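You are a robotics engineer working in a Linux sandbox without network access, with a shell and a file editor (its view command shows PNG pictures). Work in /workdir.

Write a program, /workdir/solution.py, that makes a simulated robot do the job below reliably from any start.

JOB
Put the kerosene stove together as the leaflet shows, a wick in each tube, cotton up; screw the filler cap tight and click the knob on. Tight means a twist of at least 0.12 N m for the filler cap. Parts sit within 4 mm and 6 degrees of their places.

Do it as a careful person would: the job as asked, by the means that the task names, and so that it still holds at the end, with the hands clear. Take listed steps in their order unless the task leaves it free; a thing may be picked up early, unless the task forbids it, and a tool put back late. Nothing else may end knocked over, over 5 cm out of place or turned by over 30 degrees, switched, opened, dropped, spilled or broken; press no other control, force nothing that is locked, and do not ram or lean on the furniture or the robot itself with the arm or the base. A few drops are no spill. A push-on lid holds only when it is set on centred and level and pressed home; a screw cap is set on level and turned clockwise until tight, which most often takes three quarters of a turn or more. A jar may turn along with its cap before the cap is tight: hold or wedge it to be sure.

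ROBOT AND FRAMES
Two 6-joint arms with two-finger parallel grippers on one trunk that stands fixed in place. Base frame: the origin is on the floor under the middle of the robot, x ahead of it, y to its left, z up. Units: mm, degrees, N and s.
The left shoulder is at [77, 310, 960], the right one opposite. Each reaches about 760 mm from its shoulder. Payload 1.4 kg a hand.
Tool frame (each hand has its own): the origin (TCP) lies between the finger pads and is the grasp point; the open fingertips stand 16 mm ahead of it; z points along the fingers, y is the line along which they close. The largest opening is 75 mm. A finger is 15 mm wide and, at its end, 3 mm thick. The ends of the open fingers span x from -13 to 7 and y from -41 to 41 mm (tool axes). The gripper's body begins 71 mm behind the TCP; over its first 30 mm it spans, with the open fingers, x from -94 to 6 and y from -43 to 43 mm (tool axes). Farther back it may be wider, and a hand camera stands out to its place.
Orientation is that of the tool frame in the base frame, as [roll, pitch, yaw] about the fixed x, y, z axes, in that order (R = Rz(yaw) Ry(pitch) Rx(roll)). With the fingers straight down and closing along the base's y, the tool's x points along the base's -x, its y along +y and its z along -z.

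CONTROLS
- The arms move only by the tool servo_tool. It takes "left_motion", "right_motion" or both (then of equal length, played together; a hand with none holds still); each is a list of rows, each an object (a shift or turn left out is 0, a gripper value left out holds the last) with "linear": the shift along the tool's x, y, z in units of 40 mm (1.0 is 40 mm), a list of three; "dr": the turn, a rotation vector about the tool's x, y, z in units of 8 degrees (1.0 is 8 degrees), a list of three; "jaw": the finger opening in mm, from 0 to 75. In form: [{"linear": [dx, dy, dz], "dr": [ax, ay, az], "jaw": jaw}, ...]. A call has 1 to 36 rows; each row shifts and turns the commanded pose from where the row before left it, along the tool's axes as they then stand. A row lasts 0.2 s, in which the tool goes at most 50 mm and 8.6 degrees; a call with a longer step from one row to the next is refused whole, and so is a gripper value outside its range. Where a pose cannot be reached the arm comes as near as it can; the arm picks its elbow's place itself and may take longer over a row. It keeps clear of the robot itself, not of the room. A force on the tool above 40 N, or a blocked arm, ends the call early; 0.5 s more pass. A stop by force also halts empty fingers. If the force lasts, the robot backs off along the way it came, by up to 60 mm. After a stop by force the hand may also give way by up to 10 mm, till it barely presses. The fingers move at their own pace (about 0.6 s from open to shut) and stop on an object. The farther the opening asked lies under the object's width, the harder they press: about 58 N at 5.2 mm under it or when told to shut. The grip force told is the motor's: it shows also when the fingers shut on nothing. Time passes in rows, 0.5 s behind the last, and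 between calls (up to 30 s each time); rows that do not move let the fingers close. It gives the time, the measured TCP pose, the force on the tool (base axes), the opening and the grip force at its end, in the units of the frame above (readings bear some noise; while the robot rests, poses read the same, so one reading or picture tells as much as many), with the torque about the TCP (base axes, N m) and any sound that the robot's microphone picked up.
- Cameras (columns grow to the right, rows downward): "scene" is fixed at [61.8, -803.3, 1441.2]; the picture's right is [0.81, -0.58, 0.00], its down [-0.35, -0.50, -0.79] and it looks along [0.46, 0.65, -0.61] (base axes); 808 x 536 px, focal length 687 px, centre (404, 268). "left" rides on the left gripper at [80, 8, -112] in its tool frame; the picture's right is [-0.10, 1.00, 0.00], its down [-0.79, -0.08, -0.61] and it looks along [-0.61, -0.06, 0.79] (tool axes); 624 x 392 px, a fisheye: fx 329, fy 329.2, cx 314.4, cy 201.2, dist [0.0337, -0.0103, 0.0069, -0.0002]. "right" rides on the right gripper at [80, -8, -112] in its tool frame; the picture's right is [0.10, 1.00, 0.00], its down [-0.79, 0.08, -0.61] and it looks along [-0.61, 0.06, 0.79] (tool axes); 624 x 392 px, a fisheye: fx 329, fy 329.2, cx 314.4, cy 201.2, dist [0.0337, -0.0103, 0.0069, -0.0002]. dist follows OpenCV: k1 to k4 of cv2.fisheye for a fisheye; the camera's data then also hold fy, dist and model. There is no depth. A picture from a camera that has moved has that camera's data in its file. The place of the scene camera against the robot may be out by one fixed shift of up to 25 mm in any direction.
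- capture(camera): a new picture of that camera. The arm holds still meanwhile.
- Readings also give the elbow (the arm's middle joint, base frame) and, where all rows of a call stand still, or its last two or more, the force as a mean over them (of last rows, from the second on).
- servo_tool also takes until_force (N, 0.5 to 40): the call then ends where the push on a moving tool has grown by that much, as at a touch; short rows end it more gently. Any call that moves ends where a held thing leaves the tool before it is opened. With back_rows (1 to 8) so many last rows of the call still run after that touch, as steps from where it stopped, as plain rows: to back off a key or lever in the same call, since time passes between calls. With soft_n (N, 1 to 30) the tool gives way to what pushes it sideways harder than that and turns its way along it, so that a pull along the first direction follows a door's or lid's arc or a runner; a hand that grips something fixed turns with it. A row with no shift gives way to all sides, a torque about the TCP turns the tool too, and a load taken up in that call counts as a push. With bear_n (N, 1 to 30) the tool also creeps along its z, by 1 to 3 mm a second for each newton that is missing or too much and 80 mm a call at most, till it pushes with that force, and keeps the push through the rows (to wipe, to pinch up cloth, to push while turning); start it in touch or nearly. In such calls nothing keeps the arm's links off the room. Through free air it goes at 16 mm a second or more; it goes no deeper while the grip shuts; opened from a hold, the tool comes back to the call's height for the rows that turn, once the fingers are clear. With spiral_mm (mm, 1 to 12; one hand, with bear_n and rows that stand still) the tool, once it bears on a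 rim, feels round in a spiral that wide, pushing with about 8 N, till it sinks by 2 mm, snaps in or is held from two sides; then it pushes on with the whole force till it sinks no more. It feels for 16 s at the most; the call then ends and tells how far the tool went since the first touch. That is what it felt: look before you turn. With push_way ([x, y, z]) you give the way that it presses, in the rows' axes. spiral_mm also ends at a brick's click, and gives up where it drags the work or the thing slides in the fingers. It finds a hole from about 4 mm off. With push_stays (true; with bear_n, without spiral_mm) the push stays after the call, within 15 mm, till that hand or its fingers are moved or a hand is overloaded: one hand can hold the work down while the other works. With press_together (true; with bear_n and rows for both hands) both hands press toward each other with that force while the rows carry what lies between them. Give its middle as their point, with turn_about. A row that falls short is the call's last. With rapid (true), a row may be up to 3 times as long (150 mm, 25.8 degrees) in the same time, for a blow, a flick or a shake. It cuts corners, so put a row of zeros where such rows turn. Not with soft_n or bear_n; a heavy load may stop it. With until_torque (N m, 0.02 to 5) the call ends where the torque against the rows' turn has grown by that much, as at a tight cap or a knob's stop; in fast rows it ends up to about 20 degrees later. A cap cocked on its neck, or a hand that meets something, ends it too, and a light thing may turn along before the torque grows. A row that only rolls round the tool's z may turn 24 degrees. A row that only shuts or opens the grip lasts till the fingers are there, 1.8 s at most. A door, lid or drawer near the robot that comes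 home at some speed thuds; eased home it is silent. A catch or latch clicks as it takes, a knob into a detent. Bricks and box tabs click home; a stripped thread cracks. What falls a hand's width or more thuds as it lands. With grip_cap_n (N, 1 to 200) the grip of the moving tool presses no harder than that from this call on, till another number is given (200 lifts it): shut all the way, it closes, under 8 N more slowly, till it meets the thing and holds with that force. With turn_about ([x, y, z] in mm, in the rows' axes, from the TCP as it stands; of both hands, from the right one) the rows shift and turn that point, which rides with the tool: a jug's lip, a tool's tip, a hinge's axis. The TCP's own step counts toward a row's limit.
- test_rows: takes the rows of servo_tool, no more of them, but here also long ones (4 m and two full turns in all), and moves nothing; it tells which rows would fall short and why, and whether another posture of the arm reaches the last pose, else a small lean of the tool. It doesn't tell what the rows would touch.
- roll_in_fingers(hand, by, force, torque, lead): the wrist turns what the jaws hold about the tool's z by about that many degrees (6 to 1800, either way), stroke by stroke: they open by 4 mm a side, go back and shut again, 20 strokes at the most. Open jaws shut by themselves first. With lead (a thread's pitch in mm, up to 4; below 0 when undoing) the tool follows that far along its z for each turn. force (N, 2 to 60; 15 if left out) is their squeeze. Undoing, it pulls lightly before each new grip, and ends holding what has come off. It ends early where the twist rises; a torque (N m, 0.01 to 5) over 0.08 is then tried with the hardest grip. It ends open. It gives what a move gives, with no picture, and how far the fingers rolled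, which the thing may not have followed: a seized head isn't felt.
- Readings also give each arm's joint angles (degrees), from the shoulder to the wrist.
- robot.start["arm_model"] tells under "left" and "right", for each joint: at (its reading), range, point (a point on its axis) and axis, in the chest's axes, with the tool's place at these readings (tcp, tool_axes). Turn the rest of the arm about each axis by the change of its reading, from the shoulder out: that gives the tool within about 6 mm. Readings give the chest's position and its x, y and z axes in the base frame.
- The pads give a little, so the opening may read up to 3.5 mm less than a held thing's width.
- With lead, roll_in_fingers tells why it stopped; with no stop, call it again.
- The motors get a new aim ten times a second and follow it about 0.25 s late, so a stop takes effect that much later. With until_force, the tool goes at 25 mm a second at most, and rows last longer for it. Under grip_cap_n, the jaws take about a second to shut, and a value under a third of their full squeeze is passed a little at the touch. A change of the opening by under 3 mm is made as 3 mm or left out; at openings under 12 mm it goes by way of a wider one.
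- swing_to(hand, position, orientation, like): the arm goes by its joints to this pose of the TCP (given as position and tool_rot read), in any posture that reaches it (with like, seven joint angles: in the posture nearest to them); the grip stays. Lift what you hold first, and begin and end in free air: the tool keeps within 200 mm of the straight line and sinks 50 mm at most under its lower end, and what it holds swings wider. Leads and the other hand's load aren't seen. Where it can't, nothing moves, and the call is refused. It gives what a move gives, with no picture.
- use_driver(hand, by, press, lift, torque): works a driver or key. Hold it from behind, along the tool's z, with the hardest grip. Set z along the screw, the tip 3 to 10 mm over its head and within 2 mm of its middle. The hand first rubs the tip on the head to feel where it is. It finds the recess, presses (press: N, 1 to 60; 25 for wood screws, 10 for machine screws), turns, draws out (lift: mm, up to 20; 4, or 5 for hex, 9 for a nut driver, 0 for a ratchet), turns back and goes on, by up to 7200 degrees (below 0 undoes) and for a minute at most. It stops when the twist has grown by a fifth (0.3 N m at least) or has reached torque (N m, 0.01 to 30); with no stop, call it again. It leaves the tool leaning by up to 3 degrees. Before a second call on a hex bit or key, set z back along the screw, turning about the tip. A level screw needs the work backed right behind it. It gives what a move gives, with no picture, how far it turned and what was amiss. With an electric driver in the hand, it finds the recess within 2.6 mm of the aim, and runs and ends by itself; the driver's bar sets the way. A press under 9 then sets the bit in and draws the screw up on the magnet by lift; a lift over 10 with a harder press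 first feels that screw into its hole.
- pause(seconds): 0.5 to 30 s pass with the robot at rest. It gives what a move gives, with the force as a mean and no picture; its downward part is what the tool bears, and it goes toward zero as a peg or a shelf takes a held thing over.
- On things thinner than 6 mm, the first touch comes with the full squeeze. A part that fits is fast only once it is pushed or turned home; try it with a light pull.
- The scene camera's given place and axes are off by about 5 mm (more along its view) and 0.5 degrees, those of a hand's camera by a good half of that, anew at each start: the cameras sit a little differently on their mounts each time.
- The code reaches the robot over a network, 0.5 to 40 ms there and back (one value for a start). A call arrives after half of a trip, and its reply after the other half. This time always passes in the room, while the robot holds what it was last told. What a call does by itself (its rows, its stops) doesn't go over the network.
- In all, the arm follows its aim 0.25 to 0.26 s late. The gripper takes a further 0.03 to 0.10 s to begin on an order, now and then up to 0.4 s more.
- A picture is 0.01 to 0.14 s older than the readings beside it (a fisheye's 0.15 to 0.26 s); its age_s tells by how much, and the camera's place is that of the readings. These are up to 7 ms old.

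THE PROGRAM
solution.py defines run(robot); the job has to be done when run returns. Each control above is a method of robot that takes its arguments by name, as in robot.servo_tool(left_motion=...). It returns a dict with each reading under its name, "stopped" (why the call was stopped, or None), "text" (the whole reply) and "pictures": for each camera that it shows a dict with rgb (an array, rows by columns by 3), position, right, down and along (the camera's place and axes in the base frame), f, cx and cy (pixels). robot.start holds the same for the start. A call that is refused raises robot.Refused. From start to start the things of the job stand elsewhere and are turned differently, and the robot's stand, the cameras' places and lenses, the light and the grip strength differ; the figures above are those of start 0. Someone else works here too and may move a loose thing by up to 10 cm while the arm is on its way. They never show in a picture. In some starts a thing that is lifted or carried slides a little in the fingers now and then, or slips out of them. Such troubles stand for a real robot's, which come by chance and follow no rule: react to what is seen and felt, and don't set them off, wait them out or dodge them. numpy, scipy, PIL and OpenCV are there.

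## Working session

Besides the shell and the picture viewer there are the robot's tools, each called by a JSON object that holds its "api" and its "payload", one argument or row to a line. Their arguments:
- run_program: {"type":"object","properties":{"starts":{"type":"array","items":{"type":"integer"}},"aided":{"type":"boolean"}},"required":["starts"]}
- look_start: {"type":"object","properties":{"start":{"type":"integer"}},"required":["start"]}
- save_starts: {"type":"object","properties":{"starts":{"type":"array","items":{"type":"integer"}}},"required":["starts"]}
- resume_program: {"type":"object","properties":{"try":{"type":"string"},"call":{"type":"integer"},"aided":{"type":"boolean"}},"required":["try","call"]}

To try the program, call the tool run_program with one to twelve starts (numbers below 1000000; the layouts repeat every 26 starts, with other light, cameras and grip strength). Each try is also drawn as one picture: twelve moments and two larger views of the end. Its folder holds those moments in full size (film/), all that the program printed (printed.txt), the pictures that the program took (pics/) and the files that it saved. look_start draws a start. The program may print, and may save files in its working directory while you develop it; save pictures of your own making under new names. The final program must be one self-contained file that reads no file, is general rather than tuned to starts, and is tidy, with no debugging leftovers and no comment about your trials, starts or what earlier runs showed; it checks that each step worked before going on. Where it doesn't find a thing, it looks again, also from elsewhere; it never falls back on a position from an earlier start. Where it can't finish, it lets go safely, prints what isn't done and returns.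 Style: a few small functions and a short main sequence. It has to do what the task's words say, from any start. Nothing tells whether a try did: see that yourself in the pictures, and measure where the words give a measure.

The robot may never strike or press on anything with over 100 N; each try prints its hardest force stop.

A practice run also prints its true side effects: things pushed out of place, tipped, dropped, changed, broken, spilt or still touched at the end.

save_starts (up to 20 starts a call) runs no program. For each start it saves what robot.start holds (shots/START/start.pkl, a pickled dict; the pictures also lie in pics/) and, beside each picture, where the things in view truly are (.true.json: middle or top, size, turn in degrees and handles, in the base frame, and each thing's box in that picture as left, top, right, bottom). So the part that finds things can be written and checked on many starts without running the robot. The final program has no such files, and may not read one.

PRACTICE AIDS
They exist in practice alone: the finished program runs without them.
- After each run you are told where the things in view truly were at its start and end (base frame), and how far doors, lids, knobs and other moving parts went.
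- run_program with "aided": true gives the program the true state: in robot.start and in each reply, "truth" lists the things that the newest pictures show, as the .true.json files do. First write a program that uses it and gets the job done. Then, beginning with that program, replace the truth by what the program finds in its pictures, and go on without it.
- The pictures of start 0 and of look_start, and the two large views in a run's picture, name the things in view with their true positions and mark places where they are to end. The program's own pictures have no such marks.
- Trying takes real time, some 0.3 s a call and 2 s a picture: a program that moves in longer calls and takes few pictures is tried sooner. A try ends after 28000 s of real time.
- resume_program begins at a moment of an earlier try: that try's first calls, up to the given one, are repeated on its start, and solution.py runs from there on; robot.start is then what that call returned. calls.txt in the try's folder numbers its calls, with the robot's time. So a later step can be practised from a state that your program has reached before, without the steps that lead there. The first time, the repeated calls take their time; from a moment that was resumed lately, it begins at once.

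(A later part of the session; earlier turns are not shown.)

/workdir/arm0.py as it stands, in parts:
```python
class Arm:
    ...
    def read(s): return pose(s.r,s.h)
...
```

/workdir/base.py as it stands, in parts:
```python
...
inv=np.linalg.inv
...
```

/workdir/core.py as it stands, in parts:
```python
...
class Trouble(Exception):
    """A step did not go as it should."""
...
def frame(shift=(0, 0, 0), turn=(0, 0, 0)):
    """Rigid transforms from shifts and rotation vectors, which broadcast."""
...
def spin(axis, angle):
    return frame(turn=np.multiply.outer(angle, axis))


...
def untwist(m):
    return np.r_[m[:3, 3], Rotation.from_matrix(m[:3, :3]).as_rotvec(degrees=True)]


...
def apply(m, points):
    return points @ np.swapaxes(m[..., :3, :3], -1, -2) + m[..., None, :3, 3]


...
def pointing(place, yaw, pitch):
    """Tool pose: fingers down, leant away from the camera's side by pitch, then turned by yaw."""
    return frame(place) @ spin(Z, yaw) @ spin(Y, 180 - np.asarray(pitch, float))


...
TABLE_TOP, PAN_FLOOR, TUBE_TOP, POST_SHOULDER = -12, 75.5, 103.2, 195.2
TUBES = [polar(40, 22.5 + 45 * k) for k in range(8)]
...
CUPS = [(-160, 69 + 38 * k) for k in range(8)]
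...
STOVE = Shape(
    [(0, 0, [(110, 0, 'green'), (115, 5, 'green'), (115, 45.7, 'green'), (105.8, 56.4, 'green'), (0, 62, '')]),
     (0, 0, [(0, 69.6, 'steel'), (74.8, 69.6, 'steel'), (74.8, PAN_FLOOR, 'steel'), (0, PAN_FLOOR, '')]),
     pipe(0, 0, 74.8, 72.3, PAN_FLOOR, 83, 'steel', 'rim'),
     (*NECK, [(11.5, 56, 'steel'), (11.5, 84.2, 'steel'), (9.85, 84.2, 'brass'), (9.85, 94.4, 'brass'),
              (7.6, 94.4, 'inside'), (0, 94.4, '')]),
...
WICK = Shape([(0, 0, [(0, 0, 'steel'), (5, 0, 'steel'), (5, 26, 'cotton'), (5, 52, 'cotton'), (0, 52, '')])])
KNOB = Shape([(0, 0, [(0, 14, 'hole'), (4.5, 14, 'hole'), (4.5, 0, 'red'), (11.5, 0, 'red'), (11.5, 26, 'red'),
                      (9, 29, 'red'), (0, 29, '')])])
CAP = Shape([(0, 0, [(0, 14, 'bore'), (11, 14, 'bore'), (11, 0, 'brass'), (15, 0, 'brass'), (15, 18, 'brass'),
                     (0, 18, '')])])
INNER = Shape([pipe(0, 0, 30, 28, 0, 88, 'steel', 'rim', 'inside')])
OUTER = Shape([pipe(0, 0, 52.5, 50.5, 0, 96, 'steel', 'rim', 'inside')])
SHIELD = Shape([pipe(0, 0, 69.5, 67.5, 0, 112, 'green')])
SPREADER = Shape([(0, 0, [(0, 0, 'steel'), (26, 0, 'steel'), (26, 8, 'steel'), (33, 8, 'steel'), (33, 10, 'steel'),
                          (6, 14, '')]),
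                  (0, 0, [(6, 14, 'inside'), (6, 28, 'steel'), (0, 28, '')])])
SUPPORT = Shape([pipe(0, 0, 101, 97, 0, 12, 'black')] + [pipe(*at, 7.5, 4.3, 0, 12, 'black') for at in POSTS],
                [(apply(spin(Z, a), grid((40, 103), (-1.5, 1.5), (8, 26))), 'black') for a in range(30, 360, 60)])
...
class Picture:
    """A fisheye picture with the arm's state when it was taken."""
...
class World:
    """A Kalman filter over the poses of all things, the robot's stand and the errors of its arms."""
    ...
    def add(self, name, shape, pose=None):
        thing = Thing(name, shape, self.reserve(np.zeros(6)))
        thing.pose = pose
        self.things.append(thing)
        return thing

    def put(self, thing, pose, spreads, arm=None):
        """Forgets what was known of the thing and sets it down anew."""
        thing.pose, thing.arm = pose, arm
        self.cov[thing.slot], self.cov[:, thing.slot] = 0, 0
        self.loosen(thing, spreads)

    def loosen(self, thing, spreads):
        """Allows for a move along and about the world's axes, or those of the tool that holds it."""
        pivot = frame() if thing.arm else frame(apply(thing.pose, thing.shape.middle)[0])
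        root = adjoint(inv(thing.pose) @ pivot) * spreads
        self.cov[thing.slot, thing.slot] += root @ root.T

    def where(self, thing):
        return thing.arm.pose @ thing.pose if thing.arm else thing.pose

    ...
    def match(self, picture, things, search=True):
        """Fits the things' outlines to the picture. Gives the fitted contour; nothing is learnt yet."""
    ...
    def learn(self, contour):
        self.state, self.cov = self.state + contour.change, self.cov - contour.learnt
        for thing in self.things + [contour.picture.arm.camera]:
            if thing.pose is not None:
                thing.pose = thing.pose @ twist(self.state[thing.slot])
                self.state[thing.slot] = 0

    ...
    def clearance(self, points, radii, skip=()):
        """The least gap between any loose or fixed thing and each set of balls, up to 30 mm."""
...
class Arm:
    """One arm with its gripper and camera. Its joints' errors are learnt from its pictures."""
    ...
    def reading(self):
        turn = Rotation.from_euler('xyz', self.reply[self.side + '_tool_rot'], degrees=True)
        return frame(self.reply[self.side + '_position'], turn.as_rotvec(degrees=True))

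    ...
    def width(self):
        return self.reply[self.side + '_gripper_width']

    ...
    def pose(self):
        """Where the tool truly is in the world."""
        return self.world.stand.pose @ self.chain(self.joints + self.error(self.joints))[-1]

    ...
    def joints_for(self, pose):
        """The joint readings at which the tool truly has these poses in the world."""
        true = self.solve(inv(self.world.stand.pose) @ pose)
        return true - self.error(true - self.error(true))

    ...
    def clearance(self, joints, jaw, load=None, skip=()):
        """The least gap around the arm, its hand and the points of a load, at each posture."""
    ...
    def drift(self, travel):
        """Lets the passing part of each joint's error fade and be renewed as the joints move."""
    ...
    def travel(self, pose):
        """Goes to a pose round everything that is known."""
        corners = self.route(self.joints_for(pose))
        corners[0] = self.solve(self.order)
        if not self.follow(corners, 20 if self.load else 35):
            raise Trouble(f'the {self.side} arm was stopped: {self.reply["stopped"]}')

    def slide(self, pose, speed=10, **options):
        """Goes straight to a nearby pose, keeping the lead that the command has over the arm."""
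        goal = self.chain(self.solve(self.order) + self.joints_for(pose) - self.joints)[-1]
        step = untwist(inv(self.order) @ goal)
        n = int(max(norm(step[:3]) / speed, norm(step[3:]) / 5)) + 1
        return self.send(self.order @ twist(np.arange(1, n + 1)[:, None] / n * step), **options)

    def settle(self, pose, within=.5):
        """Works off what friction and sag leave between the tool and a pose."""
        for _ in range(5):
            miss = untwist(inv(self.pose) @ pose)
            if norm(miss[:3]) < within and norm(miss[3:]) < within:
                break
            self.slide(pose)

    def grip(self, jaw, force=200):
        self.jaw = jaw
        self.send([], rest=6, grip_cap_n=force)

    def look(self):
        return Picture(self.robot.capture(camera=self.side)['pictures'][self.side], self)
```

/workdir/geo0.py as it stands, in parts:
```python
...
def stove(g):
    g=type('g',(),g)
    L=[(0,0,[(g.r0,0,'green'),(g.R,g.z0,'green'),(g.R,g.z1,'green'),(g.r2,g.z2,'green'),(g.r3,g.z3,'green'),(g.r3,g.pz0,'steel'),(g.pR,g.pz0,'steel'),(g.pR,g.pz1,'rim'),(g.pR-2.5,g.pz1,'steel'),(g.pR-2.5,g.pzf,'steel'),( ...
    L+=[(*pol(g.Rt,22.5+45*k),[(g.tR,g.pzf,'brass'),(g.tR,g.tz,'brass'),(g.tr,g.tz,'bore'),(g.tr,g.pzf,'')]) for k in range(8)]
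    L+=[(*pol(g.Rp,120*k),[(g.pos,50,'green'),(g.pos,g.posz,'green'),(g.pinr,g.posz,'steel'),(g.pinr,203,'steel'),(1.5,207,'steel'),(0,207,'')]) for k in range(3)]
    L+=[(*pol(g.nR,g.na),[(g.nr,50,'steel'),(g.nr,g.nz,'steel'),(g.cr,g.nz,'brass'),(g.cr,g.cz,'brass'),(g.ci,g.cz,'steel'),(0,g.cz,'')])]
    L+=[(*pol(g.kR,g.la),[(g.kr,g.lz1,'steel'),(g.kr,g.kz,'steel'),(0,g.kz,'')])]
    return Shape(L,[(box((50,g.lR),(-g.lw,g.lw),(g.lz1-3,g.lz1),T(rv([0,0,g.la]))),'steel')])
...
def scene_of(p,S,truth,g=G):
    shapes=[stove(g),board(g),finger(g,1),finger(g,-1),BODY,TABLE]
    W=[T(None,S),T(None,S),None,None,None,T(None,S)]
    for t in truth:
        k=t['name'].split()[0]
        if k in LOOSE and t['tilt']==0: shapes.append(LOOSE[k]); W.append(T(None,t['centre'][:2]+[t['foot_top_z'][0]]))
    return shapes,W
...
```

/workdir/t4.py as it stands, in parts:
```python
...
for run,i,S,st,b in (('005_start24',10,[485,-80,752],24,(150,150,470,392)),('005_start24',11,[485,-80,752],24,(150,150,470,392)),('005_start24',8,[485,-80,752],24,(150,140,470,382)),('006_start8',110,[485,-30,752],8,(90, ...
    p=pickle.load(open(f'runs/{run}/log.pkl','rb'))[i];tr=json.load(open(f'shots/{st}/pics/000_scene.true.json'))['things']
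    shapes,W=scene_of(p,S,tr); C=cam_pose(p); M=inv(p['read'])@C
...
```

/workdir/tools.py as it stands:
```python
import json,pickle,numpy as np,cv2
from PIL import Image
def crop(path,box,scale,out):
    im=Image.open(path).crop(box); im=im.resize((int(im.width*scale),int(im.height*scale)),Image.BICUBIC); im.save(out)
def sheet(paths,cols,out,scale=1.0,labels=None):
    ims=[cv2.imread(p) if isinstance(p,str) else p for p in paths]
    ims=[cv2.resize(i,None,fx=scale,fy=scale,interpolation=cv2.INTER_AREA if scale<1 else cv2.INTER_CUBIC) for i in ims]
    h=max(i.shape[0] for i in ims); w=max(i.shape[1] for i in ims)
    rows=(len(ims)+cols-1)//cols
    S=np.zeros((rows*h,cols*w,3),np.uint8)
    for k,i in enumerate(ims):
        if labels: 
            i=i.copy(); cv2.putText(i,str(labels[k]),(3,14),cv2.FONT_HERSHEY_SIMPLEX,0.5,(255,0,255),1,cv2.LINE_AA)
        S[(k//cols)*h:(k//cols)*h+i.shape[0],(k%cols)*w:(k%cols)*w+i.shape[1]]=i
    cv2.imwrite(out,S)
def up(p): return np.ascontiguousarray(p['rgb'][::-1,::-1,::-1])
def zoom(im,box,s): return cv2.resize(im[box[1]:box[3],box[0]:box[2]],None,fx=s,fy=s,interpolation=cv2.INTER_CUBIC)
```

```bash
cd /workdir && cat > dev.py <<'E'
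def overlay(c, s=2, box=None, more=()):
    im = cv2.resize(np.uint8(255*(c.picture.rgb[..., ::-1]/255.)**.8), None, fx=s, fy=s, interpolation=cv2.INTER_CUBIC)
    for k in (c, *more):
        g = getattr(k, 'found', np.ones(len(k.pixels)))
        for uv, f, cl in zip(k.pixels, g, k.clear):
            cv2.circle(im, tuple(np.int32(((uv+.5)*s-.5)*16)), 13, ((255, 0, 0) if f > .5 else (0, 0, 255)) if cl else (0, 200, 0), -1, cv2.LINE_AA, 4)
    im = im[::-1, ::-1]
    if box: im = im[box[1]*s:box[3]*s, box[0]*s:box[2]*s]
    return np.ascontiguousarray(im)
def sd(world, thing): return np.sqrt(np.maximum(np.diag(world.cov)[thing.slot], 0))
E
cat > replay.py <<'E'
import time,pickle,json
from core import *
exec(open('dev.py').read())
from tools import sheet
np.set_printoptions(precision=2,suppress=True,linewidth=170)
class R: pass
def setup(st,S):
    r=R(); r.start=pickle.load(open(f'shots/{st}/start.pkl','rb'))
    w=World(); w.put(w.stand,frame(-np.array(S)+(4,-5,0)),(8,8,3,.2,.2,.7))
    w.stove=w.add('stove',STOVE); w.put(w.stove,frame(),(1,1,0,0,0,.5))
    w.wicks=[w.add('wick',WICK) for _ in CUPS]
    for t,c in zip(w.wicks,CUPS): w.put(t,frame((*c,0)),(.3,.3,0,.5,.5,0))
    w.parts={}
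    for t in json.load(open(f'shots/{st}/pics/000_scene.true.json'))['things']:
        sh={'inner':INNER,'outer':OUTER,'heat':SHIELD,'flame':SPREADER,'filler':CAP}.get(t['name'].split()[0])
        if sh and not t['tilt']:
            k=w.parts[t['name'].split()[0]]=w.add(t['name'],sh); w.put(k,frame(np.r_[t['centre'][:2],t['foot_top_z'][0]]-S),(2,2,0,0,0,0))
    return w,{h:Arm(r,w,h) for h in ('left','right')}
def pic(A,p):
    a=A[p['h']]; before=a.joints
    a.reply={a.side+'_position':p['read'][:3,3],a.side+'_tool_rot':Rotation.from_matrix(p['read'][:3,:3]).as_euler('xyz',degrees=True),a.side+'_gripper_width':p['jaw']}
    a.drift(abs(a.joints-before)); return Picture(p,a)
E
cat > t11.py <<'E'
from replay import *
w,A=setup(8,[485,-30,752]); L=pickle.load(open('runs/006_start8/log.pkl','rb'))[:-3]
ims=[]
for i,p in enumerate(L):
    if p['tag'][0]=='j' and p['tag']!='jaw' and not p['tag'].startswith('j0'): continue
    P=pic(A,p); a=P.arm; t=time.time(); b=a.pose
    f=w.match(P,list(a.fingers.values())); w.learn(f)
    c=w.match(P,[w.board,w.stove]); w.learn(c)
    print(i,p['tag'].ljust(6),'%.2f %.1f | %.2f %.1f'%(f.quality,f.surprise,c.quality,c.surprise),untwist(inv(b)@a.pose),a.camera.pose[:3,3],'%.2f'%(time.time()-t))
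    if i in (0,80,100,120): ims.append(overlay(c,2,None,[f]))
print(untwist(w.stove.pose),untwist(w.stand.pose))
sheet(ims,2,'v/a.png',.8)
E
python3 t11.py
```

```text
0 jaw    0.69 1.5 | 0.70 1.5 [ 4.44 10.74 -2.47 -1.05 -1.41 -0.36] [  78.     -6.36 -109.03] 0.54
1 jaw    0.71 0.7 | 0.68 1.2 [-0.31 -0.43  0.07  0.01 -0.03  0.05] [  77.91   -6.3  -109.07] 0.39
2 jaw    0.62 0.8 | 0.66 0.7 [ 0.11  0.12 -0.07 -0.03 -0.   -0.05] [  77.92   -6.19 -109.01] 0.41
3 jaw    0.63 0.4 | 0.65 0.5 [ 0.07  0.02 -0.06  0.01 -0.01 -0.01] [  77.9    -6.19 -108.98] 0.43
4 jaw    0.09 0.5 | 0.65 1.5 [-0.21 -0.11  0.23  0.07 -0.01  0.1 ] [  77.91   -6.29 -108.98] 0.38
5 j0 4   0.70 0.3 | 0.71 0.8 [-0.03 -0.27  0.16  0.06  0.02  0.06] [  77.9    -6.3  -108.98] 0.38
6 j0 3   0.69 0.2 | 0.70 3.6 [ 0.73  1.49 -0.06 -0.1   0.02 -0.22] [  77.89   -6.31 -108.99] 0.41
7 j0 2   0.70 0.3 | 0.71 1.1 [ 0.21  0.09 -0.1   0.03 -0.03 -0.03] [  77.89   -6.33 -109.  ] 0.39
8 j0 1   0.71 0.2 | 0.70 1.2 [ 0.22 -0.04 -0.2  -0.    0.01 -0.07] [  77.9    -6.34 -109.01] 0.40
9 j0 0   0.72 0.2 | 0.70 0.6 [ 0.17  0.15  0.11 -0.    0.02 -0.01] [  77.89   -6.37 -109.01] 0.41
10 j0 -2  0.71 0.2 | 0.70 0.4 [ 0.06  0.08 -0.05  0.01  0.   -0.03] [  77.89   -6.39 -109.01] 0.41
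11 j0 -4  0.70 0.2 | 0.69 0.8 [ 0.05 -0.02 -0.13  0.01 -0.    0.05] [  77.9    -6.41 -109.01] 0.41
12 j0 -3  0.70 0.2 | 0.69 2.9 [-0.81 -1.06  0.22  0.05 -0.01  0.2 ] [  77.9    -6.43 -109.02] 0.45
13 j0 -2  0.71 0.2 | 0.69 0.9 [-0.06 -0.09  0.02 -0.02  0.02  0.03] [  77.9    -6.45 -109.02] 0.45
14 j0 -1  0.70 0.2 | 0.70 0.7 [-0.13 -0.26 -0.04  0.   -0.01  0.05] [  77.9    -6.47 -109.02] 0.41
15 j0 0   0.71 0.1 | 0.70 0.7 [-0.16  0.02 -0.19 -0.02 -0.04  0.03] [  77.9    -6.49 -109.02] 0.39
71 rand   0.69 0.2 | 0.66 0.8 [ 0.44  0.44 -0.34  0.08  0.09 -0.12] [  77.9    -6.51 -109.02] 0.38
72 rand   0.67 0.2 | 0.71 1.0 [-0.06  0.95  0.41 -0.02 -0.03 -0.05] [  77.89   -6.52 -109.03] 0.41
73 rand   0.61 0.2 | 0.62 1.0 [ 0.98  1.57  1.31 -0.07  0.18 -0.22] [  77.89   -6.53 -109.03] 0.40
74 rand   0.62 0.2 | 0.68 0.9 [-0.42  0.49 -0.89 -0.22 -0.03  0.17] [  77.89   -6.54 -109.03] 0.38
75 rand   0.64 0.1 | 0.66 0.9 [ 0.26  0.49 -1.45 -0.21 -0.07  0.08] [  77.89   -6.56 -109.04] 0.42
76 rand   0.69 0.1 | 0.67 1.5 [ 1.06  0.13 -0.59 -0.03 -0.06 -0.31] [  77.89   -6.56 -109.03] 0.46
77 rand   0.51 0.1 | 0.65 1.1 [ 0.37 -0.9  -0.16  0.02  0.05 -0.22] [  77.89   -6.57 -109.03] 0.44
78 rand   0.62 0.2 | 0.68 1.0 [-0.01  0.44 -0.65 -0.09 -0.26 -0.17] [  77.89   -6.59 -109.04] 0.46
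79 rand   0.70 0.2 | 0.65 1.0 [-1.13 -1.23  0.33  0.21 -0.05  0.14] [  77.88   -6.6  -109.03] 0.43
80 rand   0.62 0.1 | 0.71 0.5 [ 0.24  0.33  0.2   0.01  0.06 -0.03] [  77.88   -6.61 -109.04] 0.45
81 rand   0.69 0.1 | 0.67 1.3 [ 0.29  0.71 -0.63 -0.05  0.06  0.15] [  77.88   -6.61 -109.03] 0.41
82 rand   0.70 0.1 | 0.70 1.0 [ 0.1   0.7  -0.19 -0.   -0.02 -0.05] [  77.88   -6.62 -109.04] 0.51
83 rand   0.75 0.1 | 0.62 0.8 [ 0.24  0.83  0.28 -0.11  0.08  0.05] [  77.88   -6.62 -109.03] 0.45
84 rand   0.67 0.1 | 0.66 2.6 [ 0.55 -0.72 -0.96  0.07 -0.15  0.22] [  77.88   -6.61 -109.03] 0.47
85 rand   0.19 0.1 | 0.68 1.2 [ 0.75  1.53 -0.24 -0.12  0.11 -0.13] [  77.88   -6.62 -109.03] 0.43
86 rand   0.63 0.1 | 0.68 1.2 [ 0.81 -0.62 -1.24 -0.03  0.12  0.1 ] [  77.88   -6.62 -109.04] 0.40
87 rand   0.71 0.1 | 0.73 1.3 [ 1.04  0.28 -0.89 -0.1   0.   -0.18] [  77.88   -6.63 -109.04] 0.39
88 rand   0.27 0.1 | 0.68 1.2 [ 0.62 -3.16 -0.41  0.22 -0.12 -0.03] [  77.88   -6.64 -109.04] 0.39
89 rand   0.67 0.1 | 0.70 1.3 [-0.61 -0.77  0.26  0.03  0.07  0.1 ] [  77.88   -6.64 -109.05] 0.37
90 rand   0.69 0.1 | 0.76 0.7 [ 0.51  0.19  0.54  0.01  0.15 -0.01] [  77.88   -6.65 -109.05] 0.29
91 rand   0.49 0.1 | 0.64 1.1 [ 0.25 -1.    1.37 -0.2  -0.03  0.12] [  77.88   -6.66 -109.04] 0.36
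92 rand   0.71 0.1 | 0.69 1.1 [-0.52 -0.64  0.46  0.13  0.04  0.1 ] [  77.88   -6.66 -109.04] 0.35
93 rand   0.62 0.1 | 0.66 0.8 [ 0.9   0.25 -0.27 -0.01  0.06 -0.15] [  77.88   -6.66 -109.04] 0.34
94 rand   0.76 0.1 | 0.78 1.6 [-2.04 -0.97  1.19  0.14 -0.01  0.08] [  77.88   -6.66 -109.04] 0.32
95 jaw    0.56 1.8 | 0.67 2.0 [-1.88  8.8   3.09  0.39  2.36 -1.37] [  80.97    7.76 -113.1 ] 0.46
96 jaw    0.68 0.6 | 0.68 1.0 [ 0.16 -0.08  0.06 -0.02 -0.09  0.05] [  80.93    7.66 -113.25] 0.38
97 jaw    0.61 0.6 | 0.67 0.7 [ 0.14 -0.08  0.2  -0.01 -0.02  0.05] [  80.9     7.57 -113.31] 0.38
98 jaw    0.69 0.6 | 0.66 0.9 [-0.01 -0.19  0.06  0.01 -0.02 -0.01] [  80.85    7.56 -113.38] 0.36
99 jaw    0.14 0.3 | 0.66 0.6 [ 0.07 -0.09 -0.03 -0.02  0.01 -0.03] [  80.85    7.62 -113.35] 0.34
100 rand   0.69 0.6 | 0.69 1.3 [ 0.64  1.92  0.62  0.09  0.19 -0.12] [  80.86    7.58 -113.39] 0.39
101 rand   0.59 0.3 | 0.69 1.8 [ 2.21  2.28  1.4  -0.24  0.33  0.2 ] [  80.86    7.6  -113.4 ] 0.42
102 rand   0.62 0.2 | 0.68 1.8 [ 0.05 -2.41 -1.84  0.37 -0.03 -0.08] [  80.91    7.57 -113.36] 0.46
103 rand   0.75 0.3 | 0.71 1.3 [ 0.36  0.46 -0.52 -0.14 -0.01  0.12] [  80.91    7.57 -113.36] 0.48
104 rand   0.59 0.2 | 0.68 1.5 [ 0.18 -0.06 -0.15 -0.12  0.12 -0.25] [  80.9     7.57 -113.37] 0.43
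105 rand   0.65 0.2 | 0.70 1.6 [ 1.18 -1.55 -1.48  0.16 -0.06  0.41] [  80.89    7.55 -113.37] 0.41
106 rand   0.66 0.1 | 0.69 1.1 [-0.68  0.88  1.01 -0.18  0.05 -0.12] [  80.87    7.56 -113.39] 0.46
107 rand   0.66 0.2 | 0.67 1.6 [ 1.17 -2.    2.26  0.05  0.03 -0.57] [  80.87    7.57 -113.39] 0.44
108 rand   0.63 0.1 | 0.67 0.7 [ 0.32 -0.84  0.16  0.01 -0.03  0.11] [  80.86    7.57 -113.4 ] 0.44
109 rand   0.72 0.2 | 0.68 1.2 [-0.16  0.4   0.16 -0.1  -0.01  0.2 ] [  80.86    7.57 -113.4 ] 0.47
110 rand   0.66 0.1 | 0.71 0.7 [ 0.28  0.24  0.    0.04 -0.    0.06] [  80.86    7.58 -113.41] 0.42
111 rand   0.69 0.1 | 0.63 2.0 [-1.35  1.07  0.74 -0.02  0.06 -0.07] [  80.85    7.59 -113.41] 0.43
112 rand   0.63 0.1 | 0.67 1.8 [ 1.53 -1.38 -0.89  0.12 -0.09  0.16] [  80.86    7.6  -113.4 ] 0.46
113 rand   0.60 0.1 | 0.66 1.2 [ 1.59  0.73 -0.5  -0.03  0.15  0.29] [  80.86    7.6  -113.39] 0.40
114 rand   0.73 0.1 | 0.78 1.2 [-0.47  0.84 -0.59  0.15  0.04  0.18] [  80.86    7.6  -113.4 ] 0.34
115 rand   0.64 0.1 | 0.76 1.9 [-0.69  1.6  -2.49  0.03 -0.08  0.03] [  80.85    7.63 -113.41] 0.37
116 rand   0.69 0.1 | 0.72 1.4 [0.31 0.12 1.07 0.05 0.05 0.12] [  80.86    7.63 -113.4 ] 0.36
117 rand   0.63 0.2 | 0.74 1.9 [-0.73  0.83 -0.89 -0.03 -0.05  0.13] [  80.86    7.63 -113.41] 0.45
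118 rand   0.48 0.2 | 0.70 2.9 [-2.36  3.85 -1.11 -0.02 -0.05 -0.07] [  80.86    7.66 -113.4 ] 0.44
119 rand   0.35 0.1 | 0.73 1.3 [-0.17 -1.55 -0.07  0.22 -0.01  0.06] [  80.86    7.67 -113.4 ] 0.33
120 rand   0.57 0.1 | 0.70 1.9 [-1.44  0.55 -1.13  0.12  0.01  0.02] [  80.86    7.66 -113.4 ] 0.46
121 rand   0.62 0.1 | 0.75 1.1 [ 0.12  0.03  0.06 -0.14  0.11  0.05] [  80.85    7.67 -113.41] 0.37
122 rand   0.51 0.1 | 0.68 1.0 [-0.79  0.78 -0.23  0.   -0.04 -0.11] [  80.85    7.67 -113.41] 0.37
123 rand   0.00 0.1 | 0.74 1.1 [ 0.86 -0.96 -0.11  0.08  0.04  0.19] [  80.85    7.68 -113.4 ] 0.32
[ 0.49 -0.55  0.    0.    0.   -0.1 ] [-482.62   33.32 -752.04    0.03   -0.28   -1.13]
```

```bash
cd /workdir
cat > src/f_plan.py <<'E'
# ---------------------------------------------------------------- grips

PAD = 7  # the pads' middle lies this far ahead of the TCP
ROUND = spin(Z, np.arange(0, 360, 10))


def grips(places, leans, yaw=0):
    """Tool poses in a part's frame: pads at each place, fingers leant by each angle."""
    return (spin(Z, yaw) @ pointing(np.array(places, float)[:, None], 0, leans) @ frame(-PAD * Z)).reshape(-1, 4, 4)


def raised(pose, height):
    return frame(np.multiply.outer(height, Z)) @ pose


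def strain(arm, tools, rise, jaw, skip=()):
    """How awkward it is to come straight down onto each of these tool poses; infinite if it can't be done."""
    joints = arm.joints_for(np.array([raised(tools, h) for h in np.linspace(0, rise, 4)]))
    slack = arm.slack(joints).min(0)
    gap = np.where(slack > 3, 30., 0)
    for stage in joints:
        ok = gap > 2
        gap[ok] = np.minimum(gap[ok], arm.clearance(stage[ok], jaw, skip=skip))
    cost = 12 / np.maximum(slack, 1) + 12 / np.maximum(gap, 1) + (((joints[0] - (0, 20, 0, 45, 0, 0)) / 110) ** 2).sum(-1)
    return np.where(gap > 2, cost, np.inf)


E
cat > mk.sh <<'E'
#!/bin/sh
cd /workdir; cat src/[a-f]_*.py > core.py; cat core.py "$@" > solution.py; python3 -c "import ast;ast.parse(open('solution.py').read())"
E
chmod +x mk.sh
cat > xcommon.py <<'E'
import pickle, time
np.set_printoptions(precision=2, suppress=True, linewidth=170)
exec_dev = None
LOG = []
SHAPES = {'inner': INNER, 'outer': OUTER, 'heat': SHIELD, 'flame': SPREADER, 'filler': CAP, 'lever': KNOB, 'pan': SUPPORT}
class Spy:
    def __init__(s, robot): s.r = robot; s.start = robot.start; s.truth = {}; s.n = 0; s.last = None; s.Refused = robot.Refused
    def capture(s, camera):
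        c = s.r.capture(camera=camera); s.n += 1; s.truth = c.get('truth'); s.last = dict(c['pictures'][camera]); return c
    def __getattr__(s, k):
        def f(**kw):
            s.n += 1; return getattr(s.r, k)(**kw)
        return f
def snap(a, tag='', show=()):
    w = a.world; p = a.look(); b = a.pose
    w.loosen(w.stove, (.2, .2, 0, 0, 0, .1))
    c = w.match(p, [w.board, w.stove])
    if c.quality > .4: w.learn(c)
    cs = []
    for t in show:
        k = w.match(p, [t]); cs.append(k)
        if k.quality > .4: w.learn(k)
    print(f' pic{len(LOG)} call{a.robot.n} {tag}: q {c.quality:.2f} s {c.surprise:.1f} d', untwist(inv(b) @ a.pose), [f'{k.quality:.2f}/{k.surprise:.1f}' for k in cs])
    cv2.imwrite(f'o{len(LOG):03d}.jpg', overlay(c, 2, None, cs))
    d = a.robot.last; d.update(h=a.side, read=a.reading, jaw=a.width, tag=tag, truth=a.robot.truth, tool=a.pose, cam=a.pose @ a.camera.pose, things={t.name: w.where(t) for t in w.things if t.pose is not None}); LOG.append(d)
    return p
def state(a, tag=''):
    r = a.reply; print(f'  [{tag}] call{a.robot.n} p', a.pose[:3, 3], 'lead', (a.order - a.reading)[:3, 3], 'F', r[a.side + '_force'], 'T', r[a.side + '_wrist_torque'], 'w', a.width, r[a.side + '_finger_force'], r['stopped'], r.get('sound'), [l for l in r['text'].split('\n') if not l.startswith(('left', 'right', 'chest', 'clock'))])
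def true_of(robot, name, S): return [np.array(t['centre']) - S for t in robot.truth if name in t['name']]
def begin(robot):
    tr = robot.start['truth']; wk = [t['centre'] for t in tr if t['name'] == 'stove wick']
    S = np.array([wk[0][0] + 160, min(x[1] for x in wk) - 69, 752.]); print(S, len(wk))
    robot = Spy(robot); w = World(); w.put(w.stand, frame(-S), (3, 3, 2, .2, .2, .3))
    w.stove = w.add('stove', STOVE); w.put(w.stove, frame(), (1, 1, 0, 0, 0, .5))
    w.wicks = [w.add(f'wick{k}', WICK) for k in range(8)]
    for t, c in zip(w.wicks, CUPS): w.put(t, frame((*c, 0)), (.3, .3, 0, .5, .5, 0))
    w.parts = {}
    for t in tr:
        k = t['name'].split()[0]
        if k in SHAPES and k not in w.parts:
            w.parts[k] = w.add(k, SHAPES[k]); P = frame(np.array(t['centre']) - S, t['yaw'] * Z) @ spin(Y, t['tilt']) @ frame(-SHAPES[k].middle)
            w.put(w.parts[k], P, (1, 1, 0, 0, 0, 0))
    A = {h: Arm(robot, w, h) for h in ('left', 'right')}
    for a in A.values():
        a.park = w.stand.pose @ pointing((230, 430 if a.side == 'left' else -430, 1040), 35 if a.side == 'left' else -35, 10)
        a.travel(a.park)
    for a in A.values():
        sg = 1 if a.side == 'left' else -1
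        for k, (pl, yaw, pitch, jaw) in enumerate((((-200, sg * 90, 250), -sg * 20, 20, 75), ((-190, sg * 20, 180), -sg * 10, 10, 40))):
            a.jaw = jaw; a.travel(pointing(pl, yaw, pitch)); p = a.look()
            f = w.match(p, list(a.fingers.values())); print('fingers', f.quality, f.surprise); w.learn(f); snap(a, 'cal')
        print(a.camera.pose[:3, 3]); a.jaw = 75; a.travel(a.park)
    return robot, w, A, S
def choose(arms, part, G, goal, rise0, rise1, jaw0, jaw1, spins=ROUND):
    best = []
    for a in arms:
        t0, t1 = (M @ spins[:, None] @ G for M in (part.pose, goal))
        c0, c1 = strain(a, t0, rise0, jaw0), strain(a, t1, rise1, jaw1, [part])
        c = c0.min(0) + c1.min(0); g = c.argmin()
        best.append((c[g], a, g, c0[:, g].argmin(), c1[:, g].argmin()))
    c, a, g, i, j = min(best, key=lambda b: b[0]); print('plan', part.name, [b[0] for b in best], a.side, g, i, j)
    if not np.isfinite(c): raise Trouble('no grip')
    return a, spins[i] @ G[g], spins[j] @ G[g], spins[i] @ inv(spins[j])
def guarded(body):
    def run(robot):
        try: body(robot)
        finally: pickle.dump(LOG, open('log.pkl', 'wb'))
    return run
E
cat > x1.py <<'E'
@guarded
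def run(robot):
    robot, w, A, S = begin(robot)
    G = grips([(0, 0, 42)], np.arange(0, 61, 10))
    for n, k in enumerate((0, 7, 1, 6, 2, 5, 3, 4)):
        part = w.wicks[n]; t = time.time()
        goal = lambda: w.stove.pose @ frame((*TUBES[k], PAN_FLOOR))
        a, g0, g1, turn = choose([A['left']], part, G, goal(), 40, 50, 26, 18)
        print('t', time.time() - t, 'pick', untwist(part.pose @ g0 @ spin(Y, 180)), 'place', untwist(goal() @ g1 @ spin(Y, 180)))
        a.jaw = 26; a.travel(raised(part.pose @ g0, 40)); state(a, 'hover'); snap(a, 'pick', [part])
        a.slide(raised(part.pose @ g0, 6)); a.settle(raised(part.pose @ g0, 6), 1); a.slide(part.pose @ g0); state(a, 'down'); print('  miss', untwist(inv(a.pose) @ part.pose @ g0))
        snap(a, 'down', [part]); print('  miss', untwist(inv(a.pose) @ part.pose @ g0))
        a.grip(0, 25); state(a, 'grip')
        H = inv(a.pose) @ part.pose @ turn; H[1, 3] -= (H @ [0, 0, 42, 1])[1]
        w.put(part, H, (.7, .3, .7, .7, 1.5, .7), a); a.load = part
        a.slide(raised(a.pose, 40)); state(a, 'lift'); snap(a, 'lift', [part]); print('  slip', untwist(inv(H) @ part.pose))
        at = lambda h: raised(goal() @ inv(part.pose), h)
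        a.travel(at(50)); snap(a, 'above', [part])
        a.slide(at(32))
        for _ in range(3):
            a.settle(at(32), .3); snap(a, 'mouth', [part]); m = w.where(part)[:3, 3] - raised(goal(), 32)[:3, 3]; print('  tip miss', m, 'true', min(true_of(robot, 'wick', S), key=lambda c: -c[2]) - apply(w.where(part), 26 * Z)[0])
            if norm(m[:2]) < .4: break
        state(a, 'mouth')
        a.slide(at(22), 4); state(a, 'in 10'); a.slide(at(10), 4); state(a, 'in 22'); snap(a, 'in', [part])
        a.grip(18); state(a, 'open'); w.put(part, goal(), (.3, .3, 3, 1, 1, 0)); a.load = None
        a.slide(raised(a.pose, 40)); snap(a, 'left', [part]); print('  wick', part.pose[:3, 3], [c for c in true_of(robot, 'wick', S) if c[2] > 50])
    a.jaw = 75; a.travel(pointing((-150, 0, 230), 0, 20)); snap(a, 'end', w.wicks); a.travel(a.park)
E
./mk.sh dev.py xcommon.py x1.py
```

```text
(no output)
```

{"api": "run_program", "payload": {
  "starts": [2],
  "aided": true
}}

```text
start 2: the program ran to its end; ended at 468 s after 302 calls; force stops 0; side effects: none; picture: runs/007_start2/film.png
truly, at the start (base frame, mm): stove wick middle [375.0, 305.0, 778.0], turned -90.0 degrees; stove wick middle [375.0, 267.0, 778.0], turned -90.0 degrees; stove wick middle [375.0, 229.0, 778.0], turned -90.0 degrees; stove wick middle [375.0, 191.0, 778.0], turned -90.0 degrees; stove wick middle [375.0, 153.0, 778.0], turned -90.0 degrees; stove wick middle [375.0, 115.0, 778.0], turned -90.0 degrees; stove wick middle [375.0, 77.0, 778.0], turned -90.0 degrees; stove wick middle [375.0, 39.0, 778.0], turned -90.0 degrees; inner burner sleeve middle [422.0, -442.0, 796.0], turned 32.0 degrees; outer burner sleeve middle [405.0, -315.0, 800.0], turned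 -90.0 degrees; heat shield middle [648.0, -264.0, 808.0], turned -26.0 degrees; flame spreader middle [355.0, -199.0, 766.0], turned 56.0 degrees; pan support middle [530.0, 242.0, 765.0], turned -167.0 degrees; filler cap middle [327.0, 177.0, 761.0], turned 69.0 degrees; lever knob middle [363.0, -43.0, 763.0], turned 88.0 degrees; cream work board middle [490.0, -30.0, 753.0], turned -90.0 degrees
truly, at the end (base frame, mm): stove wick middle [498.0, -45.0, 853.0], turned -168.0 degrees; stove wick middle [498.0, -15.0, 853.0], turned -150.0 degrees; stove wick middle [520.0, -67.0, 853.0], turned -166.0 degrees; stove wick middle [520.0, 7.0, 853.0], turned -103.0 degrees; stove wick middle [551.0, -67.0, 853.0], turned -163.0 degrees; stove wick middle [550.0, 7.0, 853.0], turned -89.0 degrees; stove wick middle [572.0, -46.0, 853.0], turned -136.0 degrees; stove wick middle [572.0, -15.0, 853.0], turned -91.0 degrees; inner burner sleeve middle [422.0, -442.0, 796.0], turned 32.0 degrees; outer burner sleeve middle [405.0, -315.0, 800.0], turned -90.0 degrees; heat shield middle [648.0, -264.0, 808.0], turned -26.0 degrees; flame spreader middle [355.0, -199.0, 766.0], turned 56.0 degrees; pan support middle [530.0, 242.0, 765.0], turned -166.0 degrees; filler cap middle [327.0, 177.0, 761.0], turned 69.0 degrees; lever knob middle [368.0, -42.0, 763.0], turned 7.0 degrees
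 F [0.4, -1.3, -0.8] T [0.01, 0.0, -0.02] w 25.9 0.0 None None []
 pic64 call263 pick: q 0.74 s 1.4 d [ 0.71  0.44 -0.53 -0.09  0.11  0.19] ['0.59/0.6']
  [down] call268 p [-161.12  330.7    49.25] lead [-1.49 -0.07 -1.99] F [0.9, -0.6, 1.2] T [0.04, 0.01, 0.01] w 25.9 0.0 None None []
  miss [ 2.81  1.33  0.92 -0.58  0.06  0.14]
 pic65 call269 down: q 0.70 s 2.6 d [-0.01  0.62  0.14 -0.19 -0.05 -0.29] ['0.38/1.0']
  miss [ 2.83  0.68  0.77 -0.41  0.1   0.45]
  [grip] call270 p [-162.83  331.62   47.4 ] lead [-0.19 -0.57 -0.29] F [-0.1, 0.2, -0.1] T [0.0, 0.0, -0.02] w 9.0 24.6 None None []
  [lift] call271 p [-162.85  330.99   85.83] lead [ 0.13 -0.03  1.31] F [-1.5, 0.1, -0.7] T [-0.04, -0.03, -0.01] w 9.0 24.6 None None []
 pic66 call272 lift: q 0.73 s 1.2 d [ 0.39  1.    0.13 -0.19  0.03  0.19] ['0.46/1.4']
  slip [ 1.68 -0.82  0.36 -0.71 -1.48 -0.02]
 pic67 call274 above: q 0.76 s 0.9 d [-0.1  -1.14 -0.3   0.1  -0.03  0.13] ['0.60/1.0']
 pic68 call281 mouth: q 0.75 s 1.6 d [-0.31  1.75  0.64 -0.14  0.01 -0.15] ['0.59/0.7']
  tip miss [ 2.02  1.12 -0.86] true [-2.04  0.81 -0.64]
 pic69 call287 mouth: q 0.75 s 0.9 d [ 0.04 -0.54 -0.3   0.05  0.02  0.03] ['0.63/0.4']
  tip miss [-0.63 -0.81  0.74] true [-2.32  1.61 -0.24]
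 pic70 call293 mouth: q 0.75 s 1.2 d [-0.06 -0.96 -0.1   0.12 -0.03  0.09] ['0.67/0.2']
  tip miss [-0.65 -1.33 -0.6 ] true [-2.54  1.09  0.1 ]
  [mouth] call293 p [-41.25 -15.11 154.72] lead [1.32 2.68 0.57] F [1.2, 0.0, 0.6] T [0.03, 0.04, -0.01] w 9.0 24.6 None None []
  [in 10] call294 p [-40.29 -14.2  150.01] lead [ 0.84  2.97 -4.09] F [-0.5, -0.1, 0.6] T [0.02, 0.03, -0.04] w 9.0 24.6 None None []
  [in 22] call295 p [-39.17 -14.49 134.04] lead [-0.74  3.63 -4.79] F [0.1, 0.4, 0.5] T [0.02, 0.02, 0.01] w 9.0 24.5 None None []
 pic71 call296 in: q 0.72 s 1.3 d [-0.04 -0.39 -0.04  0.09 -0.03  0.  ] ['0.44/0.3']
  [open] call297 p [-40.  -14.6 133.2] lead [-0.04  3.43 -3.89] F [0.3, 0.1, 0.3] T [-0.01, 0.01, -0.01] w 17.9 0.1 None None []
 pic72 call299 left: q 0.75 s 1.1 d [ 0.1   0.15  0.06 -0.02  0.05  0.  ] ['0.47/0.3']
  wick [-35.66 -16.1   74.79] [array([-37., -15., 101.]), array([-37.,  15., 101.]), array([-15., -37., 101.]), array([-15.,  37., 101.]), array([ 16., -37., 101.]), array([ 15.,  37., 101.]), array([ 37., -16., 101.]), array([ 37.,  15., 101.])]
 pic73 call301 end: q 0.74 s 1.3 d [-0.09 -1.18  1.34  0.03  0.04 -0.11] ['0.03/0.1', '0.37/0.2', '0.00/0.0', '0.59/0.8', '0.18/0.6', '0.38/0.6', '0.32/0.3', '0.42/0.3']
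```

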